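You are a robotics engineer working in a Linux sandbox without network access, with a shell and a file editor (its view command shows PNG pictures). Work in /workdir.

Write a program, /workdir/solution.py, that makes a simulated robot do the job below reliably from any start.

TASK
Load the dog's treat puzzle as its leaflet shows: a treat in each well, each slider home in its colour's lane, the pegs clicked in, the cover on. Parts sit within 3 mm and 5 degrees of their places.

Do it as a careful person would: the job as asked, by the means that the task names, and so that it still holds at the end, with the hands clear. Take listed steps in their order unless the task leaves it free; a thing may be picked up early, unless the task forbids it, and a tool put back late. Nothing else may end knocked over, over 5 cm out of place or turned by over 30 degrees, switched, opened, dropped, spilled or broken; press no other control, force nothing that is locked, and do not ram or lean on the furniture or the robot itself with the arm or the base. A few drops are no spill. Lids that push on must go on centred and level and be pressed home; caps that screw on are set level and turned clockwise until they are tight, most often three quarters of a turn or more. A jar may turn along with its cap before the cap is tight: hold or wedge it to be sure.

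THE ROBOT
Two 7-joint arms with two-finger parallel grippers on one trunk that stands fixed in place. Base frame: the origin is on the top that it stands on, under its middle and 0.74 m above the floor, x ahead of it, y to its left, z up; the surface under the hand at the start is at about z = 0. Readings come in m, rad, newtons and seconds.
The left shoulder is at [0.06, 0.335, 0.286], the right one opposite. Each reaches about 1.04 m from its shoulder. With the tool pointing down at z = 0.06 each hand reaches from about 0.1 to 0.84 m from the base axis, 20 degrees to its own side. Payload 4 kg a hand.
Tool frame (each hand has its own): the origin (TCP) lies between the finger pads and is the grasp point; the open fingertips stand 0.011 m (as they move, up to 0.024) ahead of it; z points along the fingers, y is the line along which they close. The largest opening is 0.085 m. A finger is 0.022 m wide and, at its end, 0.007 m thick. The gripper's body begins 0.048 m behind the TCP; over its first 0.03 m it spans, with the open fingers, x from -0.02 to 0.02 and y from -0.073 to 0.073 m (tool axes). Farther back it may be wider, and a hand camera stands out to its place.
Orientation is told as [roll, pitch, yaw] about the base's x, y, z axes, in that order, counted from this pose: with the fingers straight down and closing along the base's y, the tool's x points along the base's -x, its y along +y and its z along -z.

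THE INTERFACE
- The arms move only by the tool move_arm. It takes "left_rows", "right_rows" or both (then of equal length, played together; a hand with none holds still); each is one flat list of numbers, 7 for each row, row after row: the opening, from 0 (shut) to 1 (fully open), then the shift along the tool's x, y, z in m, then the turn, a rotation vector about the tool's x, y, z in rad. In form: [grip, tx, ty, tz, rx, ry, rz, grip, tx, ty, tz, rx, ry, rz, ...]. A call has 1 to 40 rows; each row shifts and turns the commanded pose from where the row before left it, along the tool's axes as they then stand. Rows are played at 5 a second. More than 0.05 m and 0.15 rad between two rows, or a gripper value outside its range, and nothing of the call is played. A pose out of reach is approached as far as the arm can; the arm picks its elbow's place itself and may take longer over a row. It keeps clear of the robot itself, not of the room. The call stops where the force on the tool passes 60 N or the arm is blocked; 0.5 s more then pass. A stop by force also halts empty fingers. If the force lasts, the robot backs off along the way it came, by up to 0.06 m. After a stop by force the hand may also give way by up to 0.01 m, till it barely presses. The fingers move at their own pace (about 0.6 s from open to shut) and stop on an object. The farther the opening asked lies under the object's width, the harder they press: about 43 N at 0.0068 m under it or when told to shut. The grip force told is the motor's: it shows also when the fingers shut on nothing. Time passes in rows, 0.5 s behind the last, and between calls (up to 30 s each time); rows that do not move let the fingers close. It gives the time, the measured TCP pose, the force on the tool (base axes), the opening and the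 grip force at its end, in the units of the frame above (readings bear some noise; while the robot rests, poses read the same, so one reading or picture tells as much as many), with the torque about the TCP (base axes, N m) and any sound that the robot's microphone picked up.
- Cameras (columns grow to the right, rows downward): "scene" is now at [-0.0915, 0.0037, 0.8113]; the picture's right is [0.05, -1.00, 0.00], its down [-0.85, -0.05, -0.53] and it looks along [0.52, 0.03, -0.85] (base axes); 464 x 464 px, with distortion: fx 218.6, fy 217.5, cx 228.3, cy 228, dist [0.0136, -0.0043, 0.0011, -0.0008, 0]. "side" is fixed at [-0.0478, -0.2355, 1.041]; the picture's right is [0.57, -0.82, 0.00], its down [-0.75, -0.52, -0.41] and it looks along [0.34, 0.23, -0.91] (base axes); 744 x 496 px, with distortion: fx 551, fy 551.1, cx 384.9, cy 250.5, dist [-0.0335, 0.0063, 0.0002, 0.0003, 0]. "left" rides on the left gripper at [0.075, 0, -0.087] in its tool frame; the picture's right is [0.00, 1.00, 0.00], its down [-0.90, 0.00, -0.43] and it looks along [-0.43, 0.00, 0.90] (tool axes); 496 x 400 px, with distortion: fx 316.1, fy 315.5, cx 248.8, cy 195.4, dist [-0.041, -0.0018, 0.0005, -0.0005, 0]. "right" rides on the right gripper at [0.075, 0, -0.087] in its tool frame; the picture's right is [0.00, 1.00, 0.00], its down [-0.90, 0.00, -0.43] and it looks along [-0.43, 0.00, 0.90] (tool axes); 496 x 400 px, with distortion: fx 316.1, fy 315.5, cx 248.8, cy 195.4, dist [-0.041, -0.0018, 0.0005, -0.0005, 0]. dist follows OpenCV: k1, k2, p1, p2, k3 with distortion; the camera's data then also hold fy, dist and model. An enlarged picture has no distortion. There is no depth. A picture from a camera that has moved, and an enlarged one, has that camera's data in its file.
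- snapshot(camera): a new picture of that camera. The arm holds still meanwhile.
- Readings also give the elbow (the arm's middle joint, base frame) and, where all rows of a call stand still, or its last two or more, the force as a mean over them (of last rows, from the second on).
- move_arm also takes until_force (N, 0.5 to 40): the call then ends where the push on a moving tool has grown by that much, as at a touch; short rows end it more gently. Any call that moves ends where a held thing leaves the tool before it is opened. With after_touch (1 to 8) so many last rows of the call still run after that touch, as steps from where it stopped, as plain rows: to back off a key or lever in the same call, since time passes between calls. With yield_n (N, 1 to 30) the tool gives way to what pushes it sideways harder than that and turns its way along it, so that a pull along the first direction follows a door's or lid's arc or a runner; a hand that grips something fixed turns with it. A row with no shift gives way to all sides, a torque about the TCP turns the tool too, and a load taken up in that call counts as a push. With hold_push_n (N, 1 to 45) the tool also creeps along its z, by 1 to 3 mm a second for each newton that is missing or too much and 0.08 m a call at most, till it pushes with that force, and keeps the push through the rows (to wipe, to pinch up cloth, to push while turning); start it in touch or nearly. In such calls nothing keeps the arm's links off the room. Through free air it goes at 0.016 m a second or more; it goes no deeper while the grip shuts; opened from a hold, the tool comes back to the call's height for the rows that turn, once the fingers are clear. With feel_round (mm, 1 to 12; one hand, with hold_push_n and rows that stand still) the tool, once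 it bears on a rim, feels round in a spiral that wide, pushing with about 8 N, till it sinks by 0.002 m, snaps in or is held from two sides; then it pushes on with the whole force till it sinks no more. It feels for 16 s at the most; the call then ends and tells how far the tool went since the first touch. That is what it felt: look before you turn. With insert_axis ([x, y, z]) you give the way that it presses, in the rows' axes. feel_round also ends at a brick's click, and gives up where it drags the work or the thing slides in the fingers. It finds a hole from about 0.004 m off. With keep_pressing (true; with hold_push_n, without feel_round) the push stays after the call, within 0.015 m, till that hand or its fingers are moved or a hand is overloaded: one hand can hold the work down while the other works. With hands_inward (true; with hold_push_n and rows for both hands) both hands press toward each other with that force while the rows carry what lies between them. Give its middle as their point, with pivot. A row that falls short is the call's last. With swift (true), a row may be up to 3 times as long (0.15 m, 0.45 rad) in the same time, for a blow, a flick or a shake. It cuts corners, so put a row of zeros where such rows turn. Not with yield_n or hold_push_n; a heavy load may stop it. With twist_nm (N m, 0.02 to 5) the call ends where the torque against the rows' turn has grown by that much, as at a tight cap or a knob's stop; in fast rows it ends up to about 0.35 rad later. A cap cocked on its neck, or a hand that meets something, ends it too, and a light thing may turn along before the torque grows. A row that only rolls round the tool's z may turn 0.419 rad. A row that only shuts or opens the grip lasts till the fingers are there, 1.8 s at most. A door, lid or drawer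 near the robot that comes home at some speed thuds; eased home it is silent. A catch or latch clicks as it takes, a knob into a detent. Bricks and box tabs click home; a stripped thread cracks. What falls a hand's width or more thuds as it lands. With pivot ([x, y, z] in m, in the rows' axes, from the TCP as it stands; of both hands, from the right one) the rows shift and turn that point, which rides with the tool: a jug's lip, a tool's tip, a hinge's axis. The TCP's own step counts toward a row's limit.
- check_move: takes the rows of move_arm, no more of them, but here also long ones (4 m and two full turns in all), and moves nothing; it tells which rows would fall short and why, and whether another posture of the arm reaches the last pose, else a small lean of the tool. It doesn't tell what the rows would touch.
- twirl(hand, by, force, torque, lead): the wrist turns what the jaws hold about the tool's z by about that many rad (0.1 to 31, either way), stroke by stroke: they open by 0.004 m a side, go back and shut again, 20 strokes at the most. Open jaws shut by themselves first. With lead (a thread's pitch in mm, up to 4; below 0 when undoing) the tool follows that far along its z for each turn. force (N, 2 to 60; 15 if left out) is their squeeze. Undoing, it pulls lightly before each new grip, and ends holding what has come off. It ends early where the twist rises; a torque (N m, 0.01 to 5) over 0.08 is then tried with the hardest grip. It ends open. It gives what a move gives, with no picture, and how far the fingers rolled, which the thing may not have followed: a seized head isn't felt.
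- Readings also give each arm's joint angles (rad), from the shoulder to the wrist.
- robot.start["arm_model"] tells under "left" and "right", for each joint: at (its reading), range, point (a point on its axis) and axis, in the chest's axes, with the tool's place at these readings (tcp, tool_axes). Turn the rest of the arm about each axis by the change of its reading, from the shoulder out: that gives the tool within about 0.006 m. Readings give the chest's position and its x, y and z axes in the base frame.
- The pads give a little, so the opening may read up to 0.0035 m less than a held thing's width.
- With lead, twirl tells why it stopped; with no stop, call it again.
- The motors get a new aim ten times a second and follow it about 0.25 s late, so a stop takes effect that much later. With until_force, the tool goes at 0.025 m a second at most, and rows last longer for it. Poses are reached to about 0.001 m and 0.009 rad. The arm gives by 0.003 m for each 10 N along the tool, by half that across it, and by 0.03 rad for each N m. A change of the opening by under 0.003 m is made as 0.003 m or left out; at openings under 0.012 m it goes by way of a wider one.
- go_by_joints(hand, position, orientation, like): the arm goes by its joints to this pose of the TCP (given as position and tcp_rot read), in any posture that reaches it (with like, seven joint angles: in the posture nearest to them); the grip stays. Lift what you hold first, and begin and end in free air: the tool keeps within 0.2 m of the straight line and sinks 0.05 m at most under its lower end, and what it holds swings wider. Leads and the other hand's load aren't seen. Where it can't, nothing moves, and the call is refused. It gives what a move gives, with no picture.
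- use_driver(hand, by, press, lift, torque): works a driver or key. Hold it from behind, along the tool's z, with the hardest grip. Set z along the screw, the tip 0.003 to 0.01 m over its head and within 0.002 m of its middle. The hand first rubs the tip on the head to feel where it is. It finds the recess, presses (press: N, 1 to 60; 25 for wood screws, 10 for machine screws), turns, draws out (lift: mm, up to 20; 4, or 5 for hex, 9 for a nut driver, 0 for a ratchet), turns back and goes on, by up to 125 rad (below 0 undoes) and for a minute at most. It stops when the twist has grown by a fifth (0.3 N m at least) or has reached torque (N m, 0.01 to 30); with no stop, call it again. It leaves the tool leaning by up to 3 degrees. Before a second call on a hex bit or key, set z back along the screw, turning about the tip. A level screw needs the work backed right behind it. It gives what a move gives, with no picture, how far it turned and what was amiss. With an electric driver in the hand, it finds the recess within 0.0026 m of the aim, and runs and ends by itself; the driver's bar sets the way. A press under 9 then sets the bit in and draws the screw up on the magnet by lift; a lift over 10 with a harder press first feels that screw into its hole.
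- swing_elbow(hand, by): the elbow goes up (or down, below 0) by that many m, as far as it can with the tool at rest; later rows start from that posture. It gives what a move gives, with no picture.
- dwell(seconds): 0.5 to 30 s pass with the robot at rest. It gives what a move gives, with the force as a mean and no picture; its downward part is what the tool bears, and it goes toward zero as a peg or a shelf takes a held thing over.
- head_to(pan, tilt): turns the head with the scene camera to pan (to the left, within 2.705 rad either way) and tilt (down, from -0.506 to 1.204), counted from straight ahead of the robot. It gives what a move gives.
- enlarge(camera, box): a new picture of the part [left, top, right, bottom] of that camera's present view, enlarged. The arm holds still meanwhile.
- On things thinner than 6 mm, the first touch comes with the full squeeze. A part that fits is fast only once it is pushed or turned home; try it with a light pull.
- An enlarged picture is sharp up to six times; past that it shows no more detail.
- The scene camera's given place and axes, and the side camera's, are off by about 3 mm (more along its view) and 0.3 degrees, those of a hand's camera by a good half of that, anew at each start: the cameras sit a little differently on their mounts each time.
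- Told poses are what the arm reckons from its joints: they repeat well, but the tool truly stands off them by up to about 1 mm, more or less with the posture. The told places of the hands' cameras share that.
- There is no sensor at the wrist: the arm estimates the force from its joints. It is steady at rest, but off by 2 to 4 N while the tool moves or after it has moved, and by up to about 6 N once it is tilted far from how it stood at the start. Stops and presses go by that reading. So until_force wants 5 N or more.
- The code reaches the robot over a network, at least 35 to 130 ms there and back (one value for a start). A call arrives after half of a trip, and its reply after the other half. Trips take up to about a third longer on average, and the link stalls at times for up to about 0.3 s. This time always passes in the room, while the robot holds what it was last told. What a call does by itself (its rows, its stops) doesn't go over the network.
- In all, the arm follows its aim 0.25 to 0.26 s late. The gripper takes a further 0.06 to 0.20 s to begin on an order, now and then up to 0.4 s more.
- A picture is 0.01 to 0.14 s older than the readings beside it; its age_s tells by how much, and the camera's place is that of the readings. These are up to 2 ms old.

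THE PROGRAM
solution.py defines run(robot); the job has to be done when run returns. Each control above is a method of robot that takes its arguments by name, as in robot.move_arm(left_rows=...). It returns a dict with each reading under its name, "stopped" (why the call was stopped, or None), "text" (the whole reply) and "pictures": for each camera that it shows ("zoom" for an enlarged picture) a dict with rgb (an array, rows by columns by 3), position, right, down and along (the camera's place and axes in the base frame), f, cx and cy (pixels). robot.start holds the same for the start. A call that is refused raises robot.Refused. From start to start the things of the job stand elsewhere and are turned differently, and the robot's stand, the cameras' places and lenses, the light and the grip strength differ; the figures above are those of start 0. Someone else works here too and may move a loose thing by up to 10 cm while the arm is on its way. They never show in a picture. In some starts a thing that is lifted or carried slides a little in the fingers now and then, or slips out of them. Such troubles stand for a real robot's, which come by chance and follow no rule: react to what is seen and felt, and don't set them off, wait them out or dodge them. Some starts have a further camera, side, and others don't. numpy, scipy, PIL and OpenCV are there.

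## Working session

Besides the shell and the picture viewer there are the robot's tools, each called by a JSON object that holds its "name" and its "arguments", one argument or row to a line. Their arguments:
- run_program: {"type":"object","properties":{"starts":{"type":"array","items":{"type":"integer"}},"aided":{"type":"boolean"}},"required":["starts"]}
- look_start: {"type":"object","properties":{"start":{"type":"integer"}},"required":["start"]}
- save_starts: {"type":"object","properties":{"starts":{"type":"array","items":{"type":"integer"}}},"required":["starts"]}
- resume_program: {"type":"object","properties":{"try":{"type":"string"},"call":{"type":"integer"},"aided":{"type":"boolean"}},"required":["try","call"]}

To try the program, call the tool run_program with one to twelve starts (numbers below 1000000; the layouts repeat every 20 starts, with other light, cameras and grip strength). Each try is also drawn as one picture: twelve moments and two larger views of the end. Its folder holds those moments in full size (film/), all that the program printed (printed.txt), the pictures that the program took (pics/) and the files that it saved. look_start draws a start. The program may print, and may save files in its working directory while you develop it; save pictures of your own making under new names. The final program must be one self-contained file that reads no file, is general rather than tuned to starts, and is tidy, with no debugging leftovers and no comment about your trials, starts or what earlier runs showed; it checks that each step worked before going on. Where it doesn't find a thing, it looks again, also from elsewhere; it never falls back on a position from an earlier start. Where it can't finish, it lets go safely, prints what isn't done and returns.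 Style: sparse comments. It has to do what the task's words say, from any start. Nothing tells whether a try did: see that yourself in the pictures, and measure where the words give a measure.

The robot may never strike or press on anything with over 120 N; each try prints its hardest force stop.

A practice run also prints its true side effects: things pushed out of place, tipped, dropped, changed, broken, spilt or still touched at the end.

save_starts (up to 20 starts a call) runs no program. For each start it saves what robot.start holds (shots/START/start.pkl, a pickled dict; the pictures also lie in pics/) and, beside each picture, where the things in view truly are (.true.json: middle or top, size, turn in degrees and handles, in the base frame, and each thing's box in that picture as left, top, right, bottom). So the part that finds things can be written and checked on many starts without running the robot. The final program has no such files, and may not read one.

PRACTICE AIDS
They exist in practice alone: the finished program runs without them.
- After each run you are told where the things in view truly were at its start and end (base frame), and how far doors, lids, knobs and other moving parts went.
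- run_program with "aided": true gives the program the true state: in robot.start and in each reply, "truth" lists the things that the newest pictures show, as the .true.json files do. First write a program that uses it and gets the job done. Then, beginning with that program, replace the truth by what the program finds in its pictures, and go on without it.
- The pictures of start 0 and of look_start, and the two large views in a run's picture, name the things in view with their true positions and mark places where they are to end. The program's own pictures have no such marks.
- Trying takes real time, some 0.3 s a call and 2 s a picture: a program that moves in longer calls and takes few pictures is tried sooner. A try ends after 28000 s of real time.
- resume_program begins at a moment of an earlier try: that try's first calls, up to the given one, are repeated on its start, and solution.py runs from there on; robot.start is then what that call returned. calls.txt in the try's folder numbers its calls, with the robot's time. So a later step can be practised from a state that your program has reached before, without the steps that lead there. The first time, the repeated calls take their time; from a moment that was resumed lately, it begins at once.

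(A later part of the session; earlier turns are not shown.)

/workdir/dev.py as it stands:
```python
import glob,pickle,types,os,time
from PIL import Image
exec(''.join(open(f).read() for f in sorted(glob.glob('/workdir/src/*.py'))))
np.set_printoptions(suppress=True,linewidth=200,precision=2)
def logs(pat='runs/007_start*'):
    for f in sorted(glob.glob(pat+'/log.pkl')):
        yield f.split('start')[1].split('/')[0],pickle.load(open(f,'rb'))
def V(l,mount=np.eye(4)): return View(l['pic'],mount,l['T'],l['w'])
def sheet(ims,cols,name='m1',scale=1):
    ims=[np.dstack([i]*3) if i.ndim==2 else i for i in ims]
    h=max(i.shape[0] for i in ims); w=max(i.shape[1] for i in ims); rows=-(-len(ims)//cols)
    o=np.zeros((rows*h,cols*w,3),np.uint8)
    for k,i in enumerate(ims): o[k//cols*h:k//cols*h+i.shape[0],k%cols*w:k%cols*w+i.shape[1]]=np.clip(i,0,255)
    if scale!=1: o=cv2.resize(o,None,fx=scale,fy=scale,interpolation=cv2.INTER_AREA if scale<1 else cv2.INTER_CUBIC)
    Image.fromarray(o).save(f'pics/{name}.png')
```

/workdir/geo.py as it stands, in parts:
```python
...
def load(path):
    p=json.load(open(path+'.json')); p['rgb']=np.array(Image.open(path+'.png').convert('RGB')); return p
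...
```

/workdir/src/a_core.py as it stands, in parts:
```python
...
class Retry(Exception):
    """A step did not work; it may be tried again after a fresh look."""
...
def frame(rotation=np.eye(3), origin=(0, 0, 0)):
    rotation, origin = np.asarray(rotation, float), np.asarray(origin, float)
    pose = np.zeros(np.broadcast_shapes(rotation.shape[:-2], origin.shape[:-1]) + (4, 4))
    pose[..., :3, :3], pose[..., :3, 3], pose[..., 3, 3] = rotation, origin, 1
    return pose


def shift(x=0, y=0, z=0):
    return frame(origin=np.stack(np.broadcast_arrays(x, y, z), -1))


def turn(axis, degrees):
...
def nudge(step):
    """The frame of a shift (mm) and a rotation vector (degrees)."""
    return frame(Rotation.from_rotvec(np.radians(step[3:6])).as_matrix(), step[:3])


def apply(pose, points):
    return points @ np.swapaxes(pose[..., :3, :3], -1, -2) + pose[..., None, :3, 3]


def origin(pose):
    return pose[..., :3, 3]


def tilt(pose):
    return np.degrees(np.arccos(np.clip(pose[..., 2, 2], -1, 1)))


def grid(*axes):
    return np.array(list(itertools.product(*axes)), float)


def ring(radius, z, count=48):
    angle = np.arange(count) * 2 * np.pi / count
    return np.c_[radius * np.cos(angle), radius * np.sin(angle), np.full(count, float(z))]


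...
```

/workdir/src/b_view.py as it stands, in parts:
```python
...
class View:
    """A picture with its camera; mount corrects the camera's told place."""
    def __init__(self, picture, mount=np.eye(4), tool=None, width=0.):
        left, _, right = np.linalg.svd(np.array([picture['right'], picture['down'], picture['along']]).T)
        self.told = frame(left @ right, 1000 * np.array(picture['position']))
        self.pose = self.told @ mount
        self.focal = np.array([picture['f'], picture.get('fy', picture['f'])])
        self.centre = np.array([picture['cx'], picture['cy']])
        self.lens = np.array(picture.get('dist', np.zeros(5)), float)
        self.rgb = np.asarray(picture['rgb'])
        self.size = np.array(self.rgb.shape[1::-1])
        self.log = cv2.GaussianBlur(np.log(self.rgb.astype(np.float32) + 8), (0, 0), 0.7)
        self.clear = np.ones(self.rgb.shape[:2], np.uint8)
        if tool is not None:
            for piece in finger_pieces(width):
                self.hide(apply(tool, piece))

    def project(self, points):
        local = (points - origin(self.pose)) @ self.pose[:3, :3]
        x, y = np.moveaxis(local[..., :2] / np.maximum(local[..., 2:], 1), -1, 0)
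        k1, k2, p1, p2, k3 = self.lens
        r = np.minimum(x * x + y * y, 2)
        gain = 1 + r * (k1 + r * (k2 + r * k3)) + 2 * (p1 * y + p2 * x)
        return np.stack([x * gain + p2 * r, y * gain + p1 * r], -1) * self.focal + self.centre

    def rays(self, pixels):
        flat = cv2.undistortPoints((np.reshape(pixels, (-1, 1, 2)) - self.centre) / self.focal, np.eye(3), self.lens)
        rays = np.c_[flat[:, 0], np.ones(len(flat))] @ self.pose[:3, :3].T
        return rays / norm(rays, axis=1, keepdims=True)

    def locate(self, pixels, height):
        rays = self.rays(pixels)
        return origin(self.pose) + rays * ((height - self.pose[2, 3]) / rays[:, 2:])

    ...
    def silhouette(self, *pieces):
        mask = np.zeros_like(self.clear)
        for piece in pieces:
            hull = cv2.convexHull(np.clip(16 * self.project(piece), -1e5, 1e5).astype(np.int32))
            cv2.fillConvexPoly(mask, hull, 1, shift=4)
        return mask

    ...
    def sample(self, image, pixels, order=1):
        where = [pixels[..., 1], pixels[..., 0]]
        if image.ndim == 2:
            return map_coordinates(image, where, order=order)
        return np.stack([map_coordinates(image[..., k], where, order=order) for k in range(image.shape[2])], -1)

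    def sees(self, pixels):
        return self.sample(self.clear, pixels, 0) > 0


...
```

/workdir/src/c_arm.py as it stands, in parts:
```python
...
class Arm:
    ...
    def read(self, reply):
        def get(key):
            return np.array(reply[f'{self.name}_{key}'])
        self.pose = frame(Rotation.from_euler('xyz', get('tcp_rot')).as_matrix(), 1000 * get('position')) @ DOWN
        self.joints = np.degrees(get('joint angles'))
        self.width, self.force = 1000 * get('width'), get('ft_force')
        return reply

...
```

View /workdir/pics/m1.png

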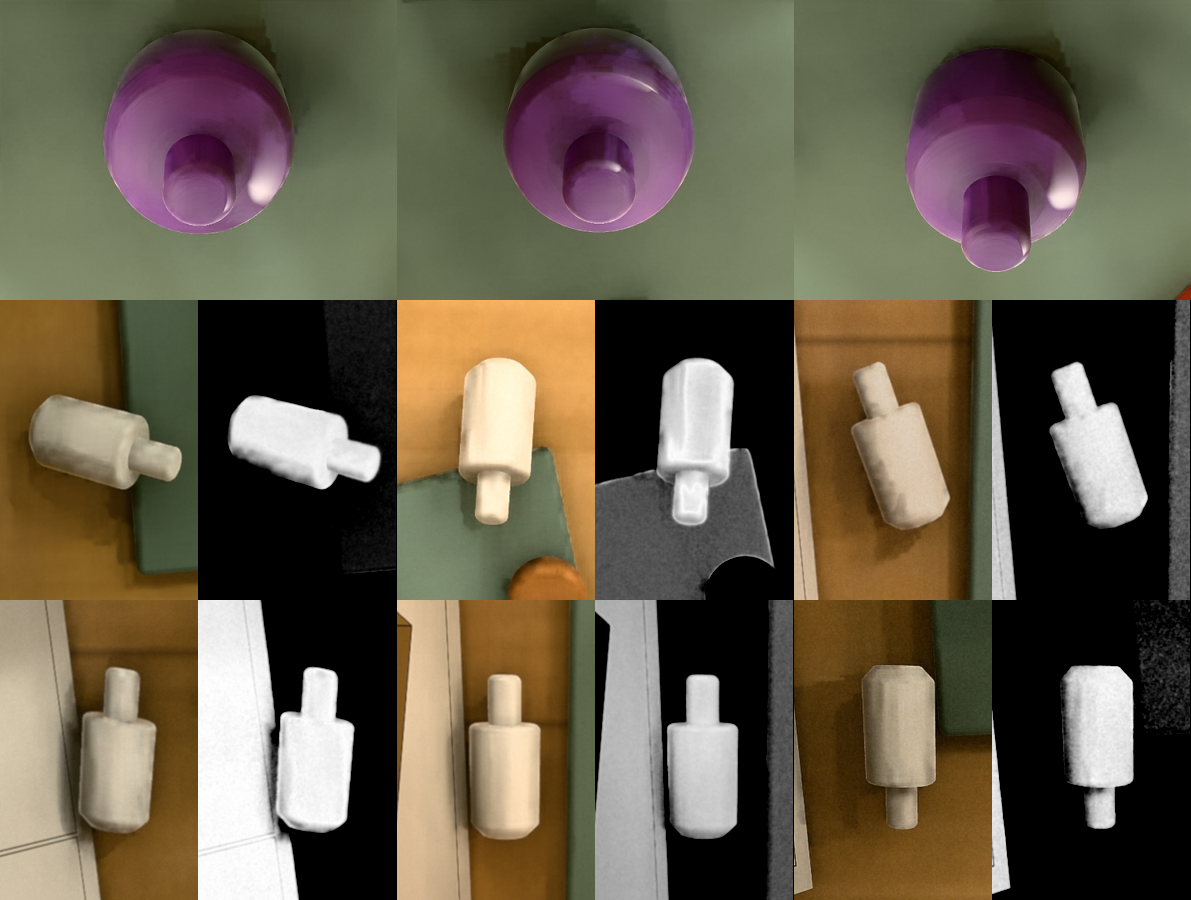

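```bash
cd /workdir && python3 - <<'E'
import re
s=open('src/b_view.py').read()
s=s.replace("""        self.rgb = np.asarray(picture['rgb'])
        self.size = np.array(self.rgb.shape[1::-1])
        self.log = cv2.GaussianBlur(np.log(self.rgb.astype(np.float32) + 8), (0, 0), 0.7)
        self.clear = np.ones(self.rgb.shape[:2], np.uint8)
""","""        self.rgb = cv2.GaussianBlur(np.asarray(picture['rgb'], np.float32), (0, 0), 0.8)
        red, green, blue = np.moveaxis(np.log(self.rgb + 4), -1, 0)
        self.redness, self.warmth = red - green, green - blue
        self.hue, self.saturation, _ = np.moveaxis(cv2.cvtColor(self.rgb / 255, cv2.COLOR_RGB2HSV), -1, 0)
        self.clear = np.ones(self.rgb.shape[:2], np.uint8)
""")
open('src/b_view.py','w').write(s)
E
cat > src/d_parts.py <<'E'


# ---------------------------------------------------------------- parts and how they are seen

def lathe(*profile):
    return np.vstack([ring(radius, z) for radius, z in profile])


def block(half, centre=(0, 0, 0), bevel=0.):
    corners = grid(*[(-1, 1)] * 3)
    return np.vstack([corners * (np.array(half) - bevel * (1 - keep)) for keep in np.eye(3)]) + centre


class Kind:
    """A part's convex pieces, about its middle and with z up as it sits in the puzzle."""

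    def __init__(self, name, pieces, spot, grip_radius):
        self.name, self.pieces, self.spot, self.grip_radius = name, pieces, spot, grip_radius
        self.points = np.vstack(pieces)
        self.top = self.points[:, 2].max()
        self.radius = norm(self.points, axis=1).max()


TREAT = Kind('treat', [lathe((10.7, -8), (13, -6), (13, 6), (10.7, 8))], 7, 13)
PEG = Kind('peg', [lathe((10, -10), (11, -9), (11, 20), (7, 24)), lathe((3.8, -24), (5, -22.8), (5, -10))], 8, 11)
COVER = Kind('cover', [lathe((22.8, -24.5), (23.4, -23.5), (23.4, 1.5), (9, 6.5)),
                       lathe((9, 6.5), (9, 22.5), (7, 24.5))], 16, 9)
SLIDERS = [Kind(f'{colour} slider', [block((22.5, 28, 3.5), (0, 0, -11.5), 1), lathe((9, -8), (9, 13), (7, 15))], 18, 9)
           for colour in ('red', 'yellow', 'blue')]
RED, YELLOW, BLUE = SLIDERS


def tint(view, kind):
    """Above zero where a pixel may be of that kind; a unit is about a clear difference."""
    u, v = view.redness, view.warmth
    if kind is TREAT:
        return np.where((view.hue > 17) & (view.hue < 60), (u - 0.34) / 0.07, -3).clip(-3, 6)
    if kind is YELLOW:
        return np.where((view.hue < 56) & (view.saturation > 0.3), (view.hue - 34) / 3.5, -3).clip(-3, 6)
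    if kind is RED:
        return np.minimum(u - 0.45 * v - 0.4, np.minimum(v + 0.15, (18 - (view.hue + 180) % 360 + 180) / 40)) / 0.1
    if kind is BLUE:
        return np.minimum(-u - 0.05, -v - 0.13) / 0.08
    if kind is COVER:
        return np.minimum(u - 0.05, -v - 0.08) / 0.1
    return 2 - 2 * np.hypot((u - 0.08) / 0.14, (v - 0.15) / 0.25)


def disc(radius):
    return cv2.getStructuringElement(cv2.MORPH_ELLIPSE, (2 * int(radius) + 1,) * 2)


def spots(score, scale, kind):
    """How well a patch of the kind's size stands out from what is around it."""
    soft = cv2.GaussianBlur(score.astype(np.float32), (0, 0), 1.5 * scale)
    inner = cv2.erode(soft, disc(0.7 * kind.spot * scale))
    if kind not in (TREAT, YELLOW):
        return inner
    around = ring((kind.radius + 5) * scale, 0, 12)[:, :2]
    outer = np.sort([cv2.warpAffine(soft, np.c_[np.eye(2), step], soft.shape[::-1], borderValue=-3) for step in around], 0)
    return np.minimum(inner + 0.5, inner - outer[-2])


def segment(view, kind, near, within):
    """The likeness (-1 to 1) of each pixel to the part that shows nearest to a point, and its blob."""
    score, scale = tint(view, kind).astype(np.float32), view.scale(near)
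    score[view.clear == 0] = -3
    shrink = min(1, 1 / scale)
    small = cv2.resize(score, None, fx=shrink, fy=shrink, interpolation=cv2.INTER_AREA)
    rows, columns = np.indices(small.shape)
    off = norm(np.dstack([columns, rows]) / shrink - view.project(near), axis=-1) / scale / within
    standing = spots(small, scale * shrink, kind)
    row, column = np.unravel_index(np.argmax(np.minimum(standing, 1.5) - off - 9 * (off > 1)), small.shape)
    if standing[row, column] < 0.1:
        raise Retry(f'no {kind.name} is seen there')
    core = np.hypot(rows - row, columns - column) < kind.spot * scale * shrink
    if kind in (TREAT, YELLOW):
        score -= max(0, np.median(small[core]) - 1.2)
    likeness = np.clip(score, -1, 1)
    solid = cv2.morphologyEx((likeness > 0).astype(np.uint8), cv2.MORPH_OPEN, disc(2 * scale))
    seed = np.array([column, row]) / shrink
    solid &= cv2.circle(np.zeros_like(solid), tuple(seed.astype(int)), int(1.6 * kind.radius * scale), 1, -1)
    labels = cv2.connectedComponents(solid)[1]
    votes = np.bincount(view.sample(labels, np.c_[columns[core], rows[core]] / shrink, 0), minlength=2)
    if not votes[1:].any():
        raise Retry(f'no {kind.name} is seen there')
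    return likeness, labels == 1 + votes[1:].argmax()


def outline(view, kind, pose, spacing=1.5):
    """Points of the part's outlines in its own frame, their normals in the picture, and which face the background."""
    placed = [apply(pose, piece) for piece in kind.pieces]
    pixels = [view.project(piece).astype(np.float32) for piece in placed]
    hulls = [cv2.convexHull(piece, returnPoints=False)[:, 0] for piece in pixels]
    depths = [norm(piece.mean(0) - origin(view.pose)) for piece in placed]
    step, found = spacing * view.scale(origin(pose)), []
    for k, hull in enumerate(hulls):
        loop = np.r_[hull, hull[0]]
        sides = np.diff(pixels[k][loop], axis=0)
        length = np.r_[0, np.cumsum(norm(sides, axis=1))]
        marks = np.arange(step / 2, length[-1], step)
        points = np.c_[tuple(np.interp(marks, length, column) for column in kind.pieces[k][loop].T)]
        normals = sides[np.searchsorted(length, marks) - 1] @ [[0, -1], [1, 0]]
        outer, shown = np.ones((2, len(marks)), bool)
        for j in set(range(len(hulls))) - {k}:
            outer = np.array([cv2.pointPolygonTest(pixels[j][hulls[j]], tuple(p), True) < -1
                              for p in view.project(apply(pose, points))])
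            shown = outer | (depths[k] < depths[j] and kind is not PEG)
        found.append((points[shown], (normals / norm(normals, axis=1, keepdims=True))[shown], outer[shown]))
    return [np.concatenate(column) for column in zip(*found)]


def snap_to_edges(view, pixels, normals, reach, likeness=None, outer=1):
    """The best edge along each normal, how strong it is, and whether that stretch is in sight."""
    offsets = np.arange(-np.ceil(reach) - 2, np.ceil(reach) + 2.1, 0.5)
    lines = pixels[:, None] + offsets[:, None] * normals[:, None]
    colour = view.sample(view.rgb, lines)
    change = norm((colour[:, 6:-2] - colour[:, 2:-6]) / (colour.mean(1, keepdims=True) + 10), axis=-1)
    strength = change / (change + 0.15)
    if likeness is not None:
        like = view.sample(likeness, lines)
        strength += np.reshape(outer, (-1, 1)) * np.clip(like[:, :-8] - like[:, 8:], -0.3, 1) * (0.3 + 0.7 * strength)
    offsets = offsets[4:-4]
    best = np.argmax(strength * (1 - 0.25 * (offsets / offsets[-1]) ** 2), 1)
    rows, inner = np.arange(len(best)), np.clip(best, 1, len(offsets) - 2)
    before, at, after = (strength[rows, inner + k] for k in (-1, 0, 1))
    fine = np.clip((after - before) / np.maximum(2 * at - before - after, 1e-6) / 4, -0.25, 0.25)
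    return pixels + (offsets[best] + fine)[:, None] * normals, strength[rows, best] * (best == inner), view.sees(lines).all(1)


def robust_solve(misfit, start, weights, tolerance):
    """Gauss-Newton with Cauchy weights, and a unit prior about zero on each unknown."""
    x, eye = np.array(start, float), np.eye(len(start))
    slope = (np.stack([misfit(x + 1e-3 * e) for e in eye], 1) - misfit(x)[:, None]) / 1e-3
    for _ in range(4):
        error = misfit(x)
        weighted = slope.T * weights / (tolerance ** 2 + error ** 2)
        x -= np.linalg.solve(weighted @ slope + eye, weighted @ error + x)
    return x


def fit_part(kind, views, likenesses, guess, slack, axes=np.eye(4), reaches=(6, 4, 3, 2, 1.5, 1, 1)):
    """Moves the guess, by about slack along and about the axes, until its outlines lie on edges."""
    pivot = frame(axes[:3, :3], origin(guess))

    def posed(x):
        return pivot @ nudge(x * slack) @ inv(pivot) @ guess

    def misfit(x):
        pose = posed(x)
        return np.concatenate([np.sum((view.project(apply(pose, points)) - edges) * normals, 1) / scale
                               for view, scale, points, normals, edges, _ in seen])

    x = np.zeros(6)
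    for reach in reaches:
        pose, seen = posed(x), []
        for view, likeness in zip(views, likenesses):
            points, normals, outer = outline(view, kind, pose)
            scale = view.scale(origin(pose))
            edges, strength, ok = snap_to_edges(view, view.project(apply(pose, points)), normals, reach * scale, likeness, outer)
            seen.append((view, scale, points[ok], normals[ok], edges[ok], strength[ok]))
        weights = np.concatenate([entry[-1] for entry in seen]).clip(0, 1)
        if len(weights) < 10:
            return guess, 0.
        x = robust_solve(misfit, x, weights, max(0.3, reach / 3))
    return posed(x), float(np.mean(weights / (1 + (misfit(x) / 0.5) ** 4)))


def triangulate(views, pixels, near):
    """The point nearest to the rays through these pixels, drawn slightly towards near."""
    left, right = 1e-3 * np.eye(3), 1e-3 * np.array(near, float)
    for view, pixel in zip(views, pixels):
        ray = view.rays(pixel)[0]
        across = np.eye(3) - np.outer(ray, ray)
        left, right = left + across, right + across @ origin(view.pose)
    return np.linalg.solve(left, right)


def find_pose(kind, views, near, within=25):
    """The pose of a loose part that several pictures show, and the quality of the fit."""
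    likenesses, blobs = zip(*(segment(view, kind, near, within) for view in views))
    centre = triangulate(views, [np.argwhere(blob).mean(0)[::-1] for blob in blobs], near)
    if kind in SLIDERS:
        turns = grid(range(0, 360, 15), (0, 18), (0,)).tolist() + grid(range(0, 360, 15), (0, 18), (90,)).tolist()
        anchor = -9
    else:
        leans, anchor = {TREAT: ((22, 45, 68, 90), 0), PEG: ((70, 90, 115), 4), COVER: ((20, 90), -3)}[kind]
        turns = [(0, 0, 0), (0, 180, 0)] + grid(range(0, 360, 15 if kind is PEG else 30), leans, (0,)).tolist()
    swing, lean, spin = np.transpose(turns)
    guesses = shift(*centre) @ turn('z', swing) @ turn('y', lean) @ turn('z', spin) @ shift(z=-anchor)

    def overlap(pose):
        shapes = [view.silhouette(*(apply(pose, piece) for piece in kind.pieces)) & view.clear for view in views]
        return np.mean([np.count_nonzero(shape & blob) / np.count_nonzero(shape | blob) for shape, blob in zip(shapes, blobs)])

    ranked = sorted(guesses, key=overlap, reverse=True)[:4] + [guesses[0]]
    fits = [fit_part(kind, views, likenesses, guess, (8, 8, 8, 25, 25, 25)) for guess in ranked]
    pose, quality = max(fits, key=lambda fit: fit[1] + overlap(fit[0]))
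    return pose, quality, overlap(pose)
E
cat > t2.py <<'E'
from dev import *
import sys
KN={'round dog treat':TREAT,'locking peg':PEG,'round cover':COVER,'red slider':RED,'yellow slider':YELLOW,'blue slider':BLUE}
def draw(v,kind,pose,half=None):
    im=np.clip(v.rgb,0,255).astype(np.uint8).copy()
    for u in v.project(apply(pose,outline(v,kind,pose)[0])): cv2.circle(im,tuple(np.round(u).astype(int)),1,(0,255,255),-1)
    return im
if __name__=='__main__':
  bad=[]; import collections; S=collections.defaultdict(list); t0=time.time()
  for n,d in logs():
    k=[l for l in d['log'] if l['tag']=='part']
    for a,b in zip(k,k[1:]):
        t=a['truth']
        if t!=b['truth'] or (len(sys.argv)>1 and sys.argv[1] not in t['name']): continue
        kind=KN[t['name']]; c=1000*np.array(t['centre']); vs=[V(a),V(b)]
        try: pose,q,o=find_pose(kind,vs,c+[4,-4,0])
        except Retry as e: print(n,e); bad+=[v.rgb for v in vs]; continue
        ti=tilt(pose); ti=min(ti,180-ti) if kind is TREAT else ti; tt=t['tilt']; tt=min(tt,180-tt) if kind is TREAT else tt
        e=origin(pose)-c; S[kind.name].append([*e,ti-tt,q,o])
        if abs(ti-tt)>5 or q<0.55 or o<0.8:
            print(n,kind.name,e,round(ti),tt,round(q,2),round(o,2)); bad+=[draw(v,kind,pose) for v in vs]
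  for k,x in S.items(): print(k,len(x),np.median(x,0),np.std(x,0))
  print(time.time()-t0)
  if bad: sheet([b[37:357,88:408] for b in bad[:30]],6,scale=0.7)
E
python3 t2.py
```

```text
40 cover [-2.16  2.07 -5.01] 9 20 0.5 0.89
41 treat [-2.08  1.2   0.75] 12 0 0.93 0.94
41 cover [-2.69  0.2  -2.42] 8 0 0.66 0.97
42 treat [ 1.04 -0.75 -1.4 ] 12 0 0.96 0.94
42 treat [ 0.74 -0.84 -1.28] 12 0 0.89 0.92
42 peg [ 1.09 -1.13 -1.3 ] 86 119 0.72 0.9
42 yellow slider [10.48  6.26 -0.08] 17 0 0.35 0.56
42 cover [ 0.96  1.44 -5.41] 9 0 0.67 0.92
43 treat [-3.08  1.29  3.16] 10 0 0.97 0.93
43 yellow slider [-0.71  0.49 -5.19] 12 24 0.49 0.85
43 cover [-0.86 -2.16 -4.81] 8 0 0.66 0.93
44 treat [-0.41  0.34  0.8 ] 12 0 0.99 0.95
44 treat [-0.44  0.28  0.53] 12 0 0.98 0.94
45 treat [ 0.53  0.24 -1.88] 2 0 0.95 0.74
46 treat [-1.96  2.76 -2.72] 12 0 0.98 0.93
46 treat [-2.    2.28 -1.18] 32 31 0.85 0.75
46 treat [-1.65  3.02 -2.27] 12 0 0.99 0.93
46 peg [-1.9   3.87 -2.21] 83 90 0.65 0.8
46 peg [-1.1   1.89 -2.23] 92 90 0.5 0.61
46 cover [-1.78  4.58 -5.83] 4 21 0.54 0.92
49 treat [ 0.16  0.44 -3.53] 12 0 0.99 0.94
49 yellow slider [-1.65  1.18  0.61] 16 16 0.76 0.56
49 cover [-8.85  3.69 -5.29] 26 21 0.4 0.84
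50 treat [ 0.25  4.06 -5.  ] 14 0 0.98 0.95
50 treat [ 0.25  3.55 -5.23] 13 0 0.97 0.94
50 treat [ 0.4   3.79 -4.76] 13 0 0.96 0.95
50 cover [ 1.03  1.05 -2.54] 8 0 0.68 0.97
51 treat [ 0.21 -2.37  1.02] 6 90 0.6 0.76
51 treat [0.02 0.34 0.21] 9 0 0.96 0.93
51 no red slider is seen there
51 cover [-3.07  0.69 -2.42] 10 0 0.65 0.95
54 treat [-2.13  0.19 -2.26] 9 0 0.86 0.94
54 peg [-2.39 -0.54  0.05] 95 90 0.81 0.87
55 treat [ 0.23 -1.2  -3.01] 11 0 0.98 0.94
55 treat [ 0.08 -1.16 -3.65] 12 0 0.99 0.94
55 treat [ 0.16 -1.07 -3.11] 12 0 0.99 0.93
55 cover [-0.63  2.35 -3.92] 10 0 0.59 0.94
treat 46 [-0.36 -0.   -1.28  2.27  0.95  0.93] [ 1.22  1.5   2.14 13.96  0.08  0.05]
peg 34 [-0.61 -0.51 -0.4  -0.1   0.91  0.93] [1.34 1.63 2.03 5.78 0.12 0.07]
red slider 11 [-0.67  0.28 -0.47  0.77  0.84  0.97] [1.66 1.44 1.45 0.34 0.04 0.01]
yellow slider 12 [-0.78  0.67  0.01  0.14  0.76  0.95] [3.41 2.09 1.96 6.11 0.15 0.15]
cover 12 [-0.87  0.87 -4.37  6.37  0.61  0.93] [2.68 2.27 1.73 8.67 0.08 0.03]
blue slider 11 [-0.33  0.33 -1.23  0.24  0.85  0.96] [1.49 1.45 1.27 0.38 0.04 0.02]
23.184046268463135
```

View /workdir/pics/m1.png

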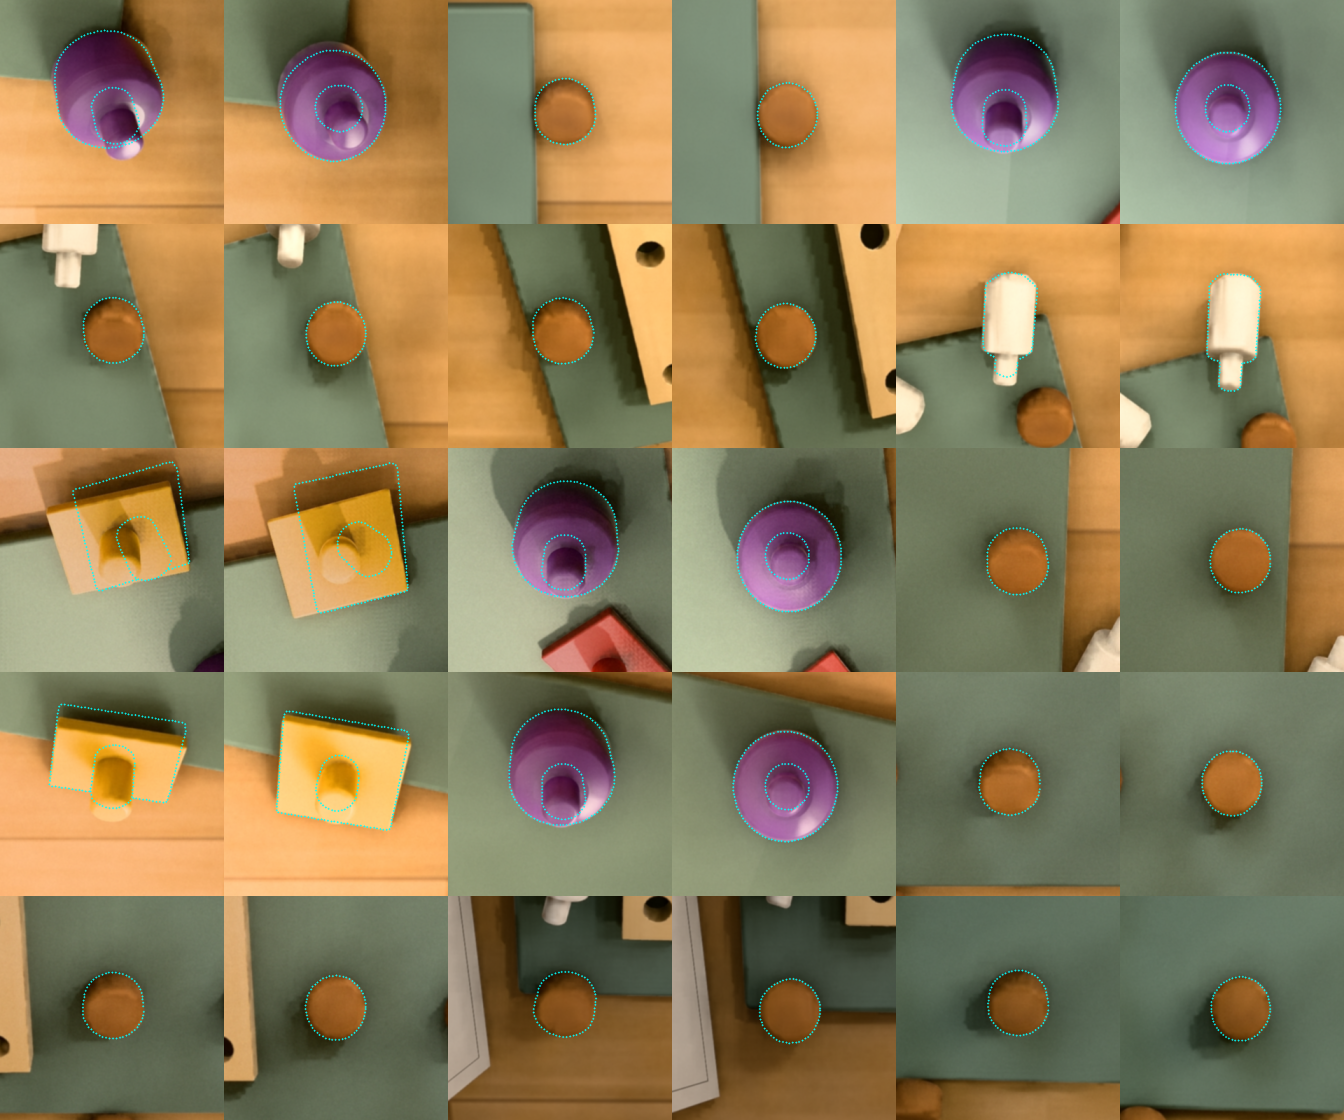

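```bash
cd /workdir && cat > t3.py <<'E'
from t2 import *
def mk(r,h1,h2,rk,ck,cb): return Kind('cover',[lathe((r-cb,-24.5),(r,-24.5+cb),(r,h1),(rk,h2)),lathe((rk,h2),(rk,24.5-ck),(rk-ck,24.5))],16,9)
ims=[]
for n,d in logs('runs/006_start*'):
    ls=[l for l in d['log'] if l['tag']=='cover']
    if not ls: continue
    vs=[View(l['pic']) for l in ls]; c=1000*np.array([t['centre'] for t in d['truth'] if 'cover' in t['name']][0]); c[2]=34.5
    lk=[segment(v,COVER,c,25)[0] for v in vs]
    x=np.r_[23.4,-1,4,8.5,2,1,np.zeros(6)]; x0=x.copy()
    for it,reach in enumerate((5,4,3,2,2,1.5,1,1,0.7)):
        K=mk(*x[:6]); obs=[]
        for i,v in enumerate(vs):
            T=shift(*c)@shift(*x[6+2*i:8+2*i]); p,nn,o=outline(v,K,T,0.7); s=v.scale(c)
            e,st,ok=snap_to_edges(v,v.project(apply(T,p)),nn,reach*s,lk[i],o); knob=np.hypot(p[:,0],p[:,1])<11
            obs.append((e[ok],knob[ok],st[ok]))
        def res(x):
            K=mk(*x[:6]); r=[]
            for i,v in enumerate(vs):
                T=shift(*c)@shift(*x[6+2*i:8+2*i]); H=[cv2.convexHull(v.project(apply(T,p)).astype(np.float32)) for p in K.pieces]
                r+=[cv2.pointPolygonTest(H[int(k)],tuple(map(float,e)),True)/v.scale(c)*min(1,max(s,0))**.5 for e,k,s in zip(*obs[i])]
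            return np.r_[r,(x-x0)[:6]*(10 if it<1 else 0.1)]
        x=least_squares(res,x,loss='cauchy',f_scale=reach/4,diff_step=None,jac=lambda x:np.stack([(res(x+0.05*e)-res(x-0.05*e))/0.1 for e in np.eye(12)],1),max_nfev=6).x
    print(n,x)
    ims+=[draw(v,mk(*x[:6]),shift(*c)@shift(*x[6+2*i:8+2*i]))[:,80:440] for i,v in enumerate(vs)]
sheet(ims[:6],3)
E
python3 t3.py
```

```text
21 [22.56 -1.01  6.38  7.72  4.33  0.01 -0.87  0.38 -0.38  0.45 -0.61  2.48]
22 [22.87 -0.52  7.14  7.76  3.39  0.35  0.29  2.7   1.15 -0.76  0.35  3.77]
30 [23.21 -0.15  8.16  7.91  2.43  1.05  0.64  2.64  1.06  0.2   0.41  2.55]
```

View /workdir/pics/m1.png

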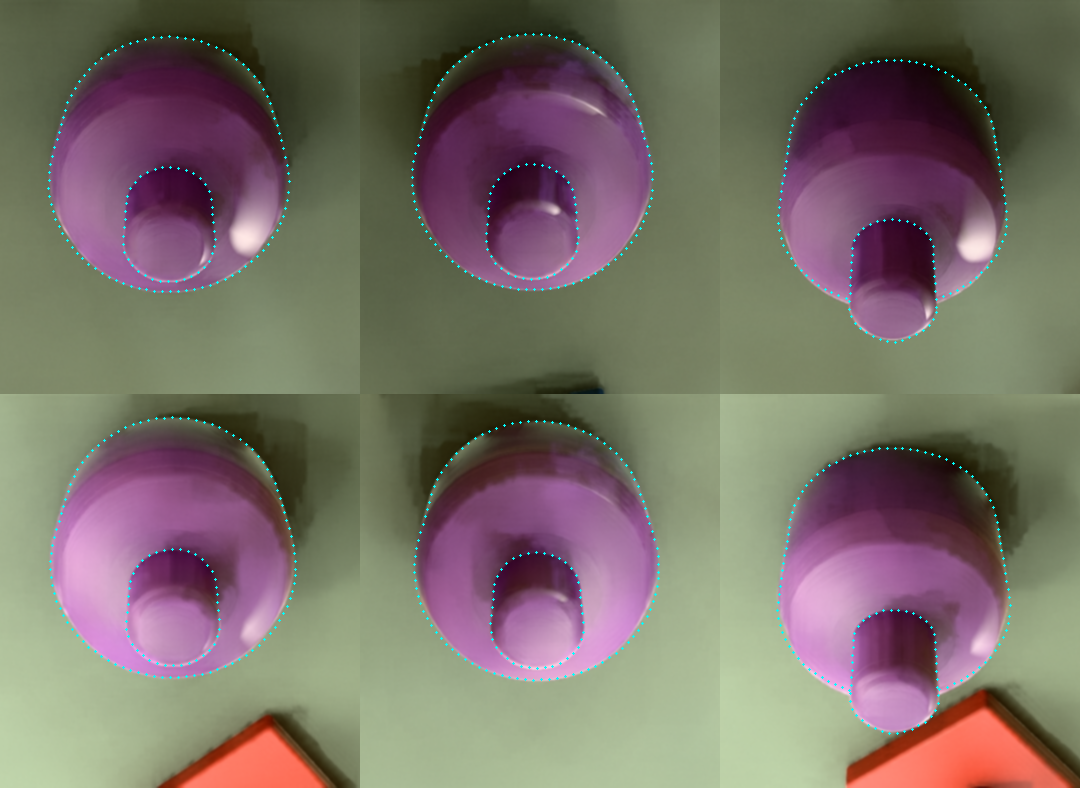

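```bash
cd /workdir && python3 -c "
import pickle; d=pickle.load(open('ba.pkl','rb')); print({k:round(float(v),1) for k,v in d[0].items()})"
python3 - <<'E'
s=open('src/d_parts.py').read()
s=s.replace("""COVER = Kind('cover', [lathe((22.8, -24.5), (23.4, -23.5), (23.4, 1.5), (9, 6.5)),
                       lathe((9, 6.5), (9, 22.5), (7, 24.5))], 16, 9)""","""COVER = Kind('cover', [lathe((23.3, -24.5), (23.3, -3), (21.5, 1), (8, 6.5)), lathe((8, 6.5), (8, 22.5), (6, 24.5))], 16, 8)""")
open('src/d_parts.py','w').write(s)
E
cat > t1.py <<'E'
from dev import *
ims=[]
for n,d in list(logs())[0:12:2]:
    k=[l for l in d['log'] if l['tag']=='puzzle']
    ims+=[k[0]['pic']['rgb'],k[4]['pic']['rgb']] if len(ims)<6 else []
sheet(ims,3,scale=0.9)
E
python3 t1.py
```

```text
{'x0': -92.7, 'pitch': 61.9, 'zf': 26.2, 'doty': -54.6, 'dotr': 13.5, 'holey': 0.4, 'holer': 5.0, 'welly': 43.4, 'wellr': 16.1, 'cx': 96.0, 'cy': 43.4, 'cr': 23.9, 'lip': 17.8, 'wall': 22.8, 'lipy': -22.7, 'endy': 72.3, 'px': 92.2, 'py': -51.5, 'pa': 11.8, 'pb': 11.0, 't1x': 17.4, 't1y': -43.2, 't2x': 7.0, 't2y': -32.1, 'ta': 5.2, 'tb': 10.2, 'zs': 26.1, 'wr2': 16.1, 'zb': 8.0, 'zb2': 6.0}
```

View /workdir/pics/m1.png

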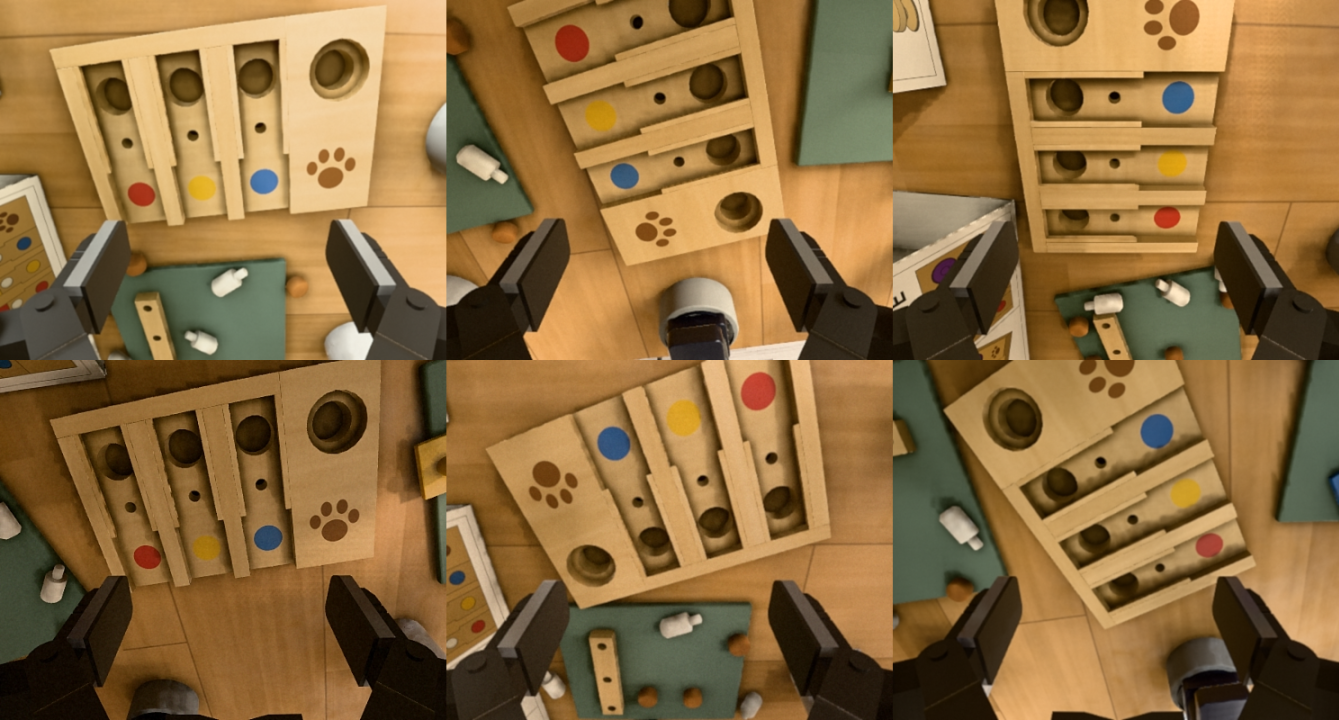

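```bash
cd /workdir && cat > src/e_puzzle.py <<'E'


# ---------------------------------------------------------------- the puzzle, in its own frame

LANES = (-93., -31., 31.)
DOT_Y, HOLE_Y, WELL_Y, LIP_Y, END_Y = -54.5, 0.5, 43.5, -22.5, 72.5
WELL_FLOOR, LANE_FLOOR, PUZZLE_TOP = 8., 26., 38.
WELLS = [(x, WELL_Y) for x in (*LANES, 96.)]


def puzzle_height(x, y):
    off_lane = np.min([np.abs(x - lane) for lane in LANES], 0)
    sunk = (off_lane < np.where(y < LIP_Y, 23, 18)) & (y < END_Y) | (np.hypot(x - WELLS[3][0], y - WELL_Y) < 24)
    height = np.where(sunk, LANE_FLOOR, PUZZLE_TOP)
    height[np.min([np.hypot(x - well, y - WELL_Y) for well, _ in WELLS], 0) < 16] = WELL_FLOOR
    return height * ((np.abs(x) < 130) & (np.abs(y) < 87.5))


def puzzle_edges():
    """Points on the puzzle's edges, their directions, and which lie on circles."""
    circles = [(WELLS[3][0], WELL_Y, PUZZLE_TOP, 24)] + [(x, y, LANE_FLOOR, 16.1) for x, y in WELLS]
    lines = [(-128, 87.5, 128, 87.5), (-130, -85, -130, 85), (130, -85, 130, 85), (56, -87.5, 128, -87.5)]
    for x in LANES:
        circles += [(x, DOT_Y, LANE_FLOOR, 13.5), (x, HOLE_Y, LANE_FLOOR, 5)]
        lines += [(x - 16, END_Y, x + 16, END_Y)]
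        for side in (-1, 1):
            lines += [(x + 17.9 * side, LIP_Y, x + 17.9 * side, END_Y), (x + 22.9 * side, -86, x + 22.9 * side, LIP_Y)]
    edges = []
    for x, y, z, radius in circles:
        edges += [(p + [x, y, z], np.cross(p, [0, 0, 1]) / radius, True) for p in ring(radius, 0, 20 + int(radius))]
    for x0, y0, x1, y1 in lines:
        start, span = np.array([x0, y0, PUZZLE_TOP]), np.array([x1 - x0, y1 - y0, 0])
        edges += [(start + span * s / norm(span), span / norm(span), False) for s in np.arange(3, norm(span) - 2, 6)]
    return [np.array(column) for column in zip(*edges)]


EDGE_POINTS, EDGE_WAYS, EDGE_ROUND = puzzle_edges()


def match_puzzle(view, pose, reach):
    """Puzzle edges in sight, and the picture's edges that go with them."""
    eye = apply(inv(pose), origin(view.pose)[None])[0]
    rim = EDGE_POINTS + (eye - EDGE_POINTS) * (PUZZLE_TOP - EDGE_POINTS[:, 2:]) / (eye[2] - EDGE_POINTS[:, 2:])
    in_sight = np.all([puzzle_height(*(rim + step)[:, :2].T) < PUZZLE_TOP for step in ring(1.5, 0, 4)], 0)
    use = (in_sight | (EDGE_POINTS[:, 2] == PUZZLE_TOP)) & (EDGE_ROUND | (reach < 1.5))
    points = EDGE_POINTS[use]
    pixels = view.project(apply(pose, points))
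    normals = (view.project(apply(pose, points + EDGE_WAYS[use])) - pixels) @ [[0, -1], [1, 0]]
    normals /= norm(normals, axis=1, keepdims=True) + 1e-9
    scale = np.median(view.scale(apply(pose, points)))
    edges, strength, ok = snap_to_edges(view, pixels, normals, reach * scale)
    return points[ok], normals[ok] / scale, edges[ok], strength[ok]


def fit_puzzle(views, guess, slack=(6, 6, 1, 0, 0, 3), mount_slack=np.zeros(6), reaches=(6, 4, 3, 2, 1.2, 1, 0.8)):
    """The puzzle's pose, a correction to the camera's mount, and the quality of the fit."""
    def unpack(x):
        moved, mount = [copy.copy(view) for view in views], nudge(x[6:] * mount_slack)
        for view in moved:
            view.pose = view.pose @ mount
        return moved, guess @ nudge(x[:6] * slack), mount

    def misfit(x):
        moved, pose, _ = unpack(x)
        return np.concatenate([np.sum((view.project(apply(pose, points)) - edges) * normals, 1)
                               for view, (points, normals, edges, _) in zip(moved, seen)])

    x = np.zeros(12)
    for reach in reaches:
        moved, pose, _ = unpack(x)
        seen = [match_puzzle(view, pose, reach) for view in moved]
        weights = np.concatenate([entry[-1] for entry in seen])
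        if len(weights) < 40:
            return guess, np.eye(4), 0.
        x = robust_solve(misfit, x, weights / 20, max(0.3, reach / 3))
    return (*unpack(x)[1:], float(np.mean(weights / (1 + (misfit(x) / 0.5) ** 4))))


def find_puzzle(views):
    """Tries each pair of a red and a blue patch that lie two lanes apart."""
    def dots(kind):
        found = []
        for view in views:
            mask = (tint(view, kind) > 0) & (view.clear > 0)
            _, _, stats, centres = cv2.connectedComponentsWithStats(mask.astype(np.uint8))
            for area, centre in zip(stats[1:, cv2.CC_STAT_AREA], centres[1:]):
                point = view.locate(centre, LANE_FLOOR)[0]
                if 150 < area / view.scale(point) ** 2 < 800:
                    found.append(point)
        return found

    tried, fits = [], []
    for red, blue in itertools.product(dots(RED), dots(BLUE)):
        if abs(norm(blue - red) - (LANES[2] - LANES[0])) < 9:
            heading = np.degrees(np.arctan2(*(blue - red)[1::-1]))
            guess = shift(*(red + blue) / 2) @ turn('z', heading) @ shift(-LANES[1], -DOT_Y, -LANE_FLOOR)
            if all(norm(origin(guess) - other) > 4 for other in tried):
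                tried.append(origin(guess))
                view = min(views, key=lambda view: norm(view.project(origin(guess)) - view.centre + [0, 60]))
                fits.append(fit_puzzle([view], guess))
    pose, _, quality = max(fits, key=lambda fit: fit[2], default=(None, None, 0))
    if quality < 0.25:
        raise Retry('the puzzle is not seen')
    return pose
E
cat > t3.py <<'E'
from t2 import *
M={}
for n,d in logs():
    t=[t for t in d['truth'] if t['name']=='treat puzzle'][0]; c=1000*np.array(t['centre'])-[0,0,19]
    yaw=lambda P:(np.degrees(np.arctan2(P[1,0],P[0,0]))-t['yaw']+180)%360-180
    t0=time.time(); P=find_puzzle([V(l) for l in d['log'][:5]]); s=f"{n} {time.time()-t0:.1f}s {(origin(P)-c).round(1)} {yaw(P):.1f}"
    for arm in ('left','right'):
        vs=[V(l) for l in d['log'] if l['tag']=='puzzle' and l['arm']==arm]
        Q,m,q=fit_puzzle(vs,shift(z=-P[2,3])@P,(6,6,0.1,0,0,3),np.array([1.7,1.7,3,.17,.17,.17])); M[n,arm]=m
        s+=f" | {(origin(Q)-c)[:2].round(1)} {yaw(Q):.2f} q{q:.2f} m{origin(m).round(1)}{np.degrees(Rotation.from_matrix(m[:3,:3]).as_rotvec())}"
    print(s)
pickle.dump(M,open('mounts.pkl','wb'))
E
python3 t3.py
```

```text
40 0.1s [-1.2 -2.1 -0.1] -0.3 | [ 1.  -0.7] -0.27 q0.77 m[-1.6 -0.4  0.1][-0.09 -0.04  0.01] | [0.3 0.8] -0.52 q0.81 m[ 1.1  0.6 -0.5][-0.05  0.04  0.  ]
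41 0.1s [-1.7  0.5  0.5] -0.0 | [-2.3  0.4] -0.04 q0.77 m[ 0.4 -0.4  0.9][0.03 0.01 0.  ] | [-0.2 -0.8] -0.13 q0.78 m[2.6 0.8 0.8][-0.02  0.08  0.  ]
42 0.1s [ 1.6  0.2 -2.1] 0.2 | [ 0.7 -0.6] -0.16 q0.77 m[ 0.3 -0.3  0.6][-0.15  0.06  0.02] | [-0.  -0.2] 0.12 q0.78 m[-1.6  1.5 -1.8][-0.   -0.04  0.01]
43 0.1s [-2.9  2.5  1.3] -0.2 | [-0.9  2. ] -0.22 q0.80 m[-1.2 -0.3  1.9][ 0.08 -0.12 -0.04] | [-0.2  0.7] -0.21 q0.81 m[ 1.6 -1.8 -2.2][-0.13  0.11  0.03]
44 0.1s [-0.1 -1.6  1.5] -0.3 | [-1.3 -0.6] -0.27 q0.79 m[ 0.9 -0.2  2.3][ 0.    0.02 -0.  ] | [-0.4 -0.6] -0.21 q0.80 m[-0.1  1.  -3.6][-0. -0. -0.]
45 0.1s [-0.4 -1.1 -0.8] 0.1 | [ 1.1 -1.7] 0.18 q0.79 m[-0.7  0.  -1.1][ 0.05 -0.08 -0.03] | [0.3 0.1] 0.10 q0.81 m[ 1.  -1.7 -1.7][ 0.09 -0.01 -0.02]
46 0.1s [-1.6  2.4 -1.1] 0.6 | [0.6 2.4] 0.49 q0.77 m[-1.7  0.  -2. ][-0.07 -0.07 -0.01] | [-0.8  0.6] 0.32 q0.80 m[ 0.6  2.  -2.1][-0.03  0.06  0.02]
49 0.1s [ 0.2 -1.4 -1.3] 0.5 | [ 1.  -1.3] 0.40 q0.76 m[-0.3  0.9 -1.4][-0.04 -0.05 -0.02] | [-0.3  0.1] 0.35 q0.80 m[ 1.   0.8 -0.3][0.05 0.07 0.02]
50 0.1s [1.5 2.1 0. ] -0.4 | [ 2.5 -0.2] -0.15 q0.75 m[-1.3 -1.  -4.5][-0.01 -0.08 -0.02] | [0.6 1.5] -0.39 q0.77 m[-0.6  0.7  0.7][-0.02 -0.03 -0.  ]
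51 0.1s [ 1.3  0.2 -0.4] 0.3 | [1.4 0.9] 0.30 q0.83 m[ 0.1  0.6 -0.3][ 0.03 -0.03 -0.02] | [0.9 0. ] 0.07 q0.81 m[2.5 0.9 1. ][ 0.07  0.04 -0.02]
54 0.1s [-1.9 -0.8 -1.1] -0.1 | [-2.3 -1.9] -0.18 q0.83 m[ 0.4 -0.1 -2. ][ 0.03 -0.03 -0.02] | [ 1.3 -0.2] -0.64 q0.82 m[-1.4 -0.1 -0.6][-0.15 -0.02  0.01]
55 0.1s [ 0.6 -2.1 -2. ] -0.1 | [1.3 0. ] -0.04 q0.77 m[-0.6  2.2 -2.1][-0.05 -0.03 -0.01] | [ 0.3 -0.7] -0.04 q0.80 m[-0.1  1.8  0.1][-0.13 -0.04 -0.02]
```

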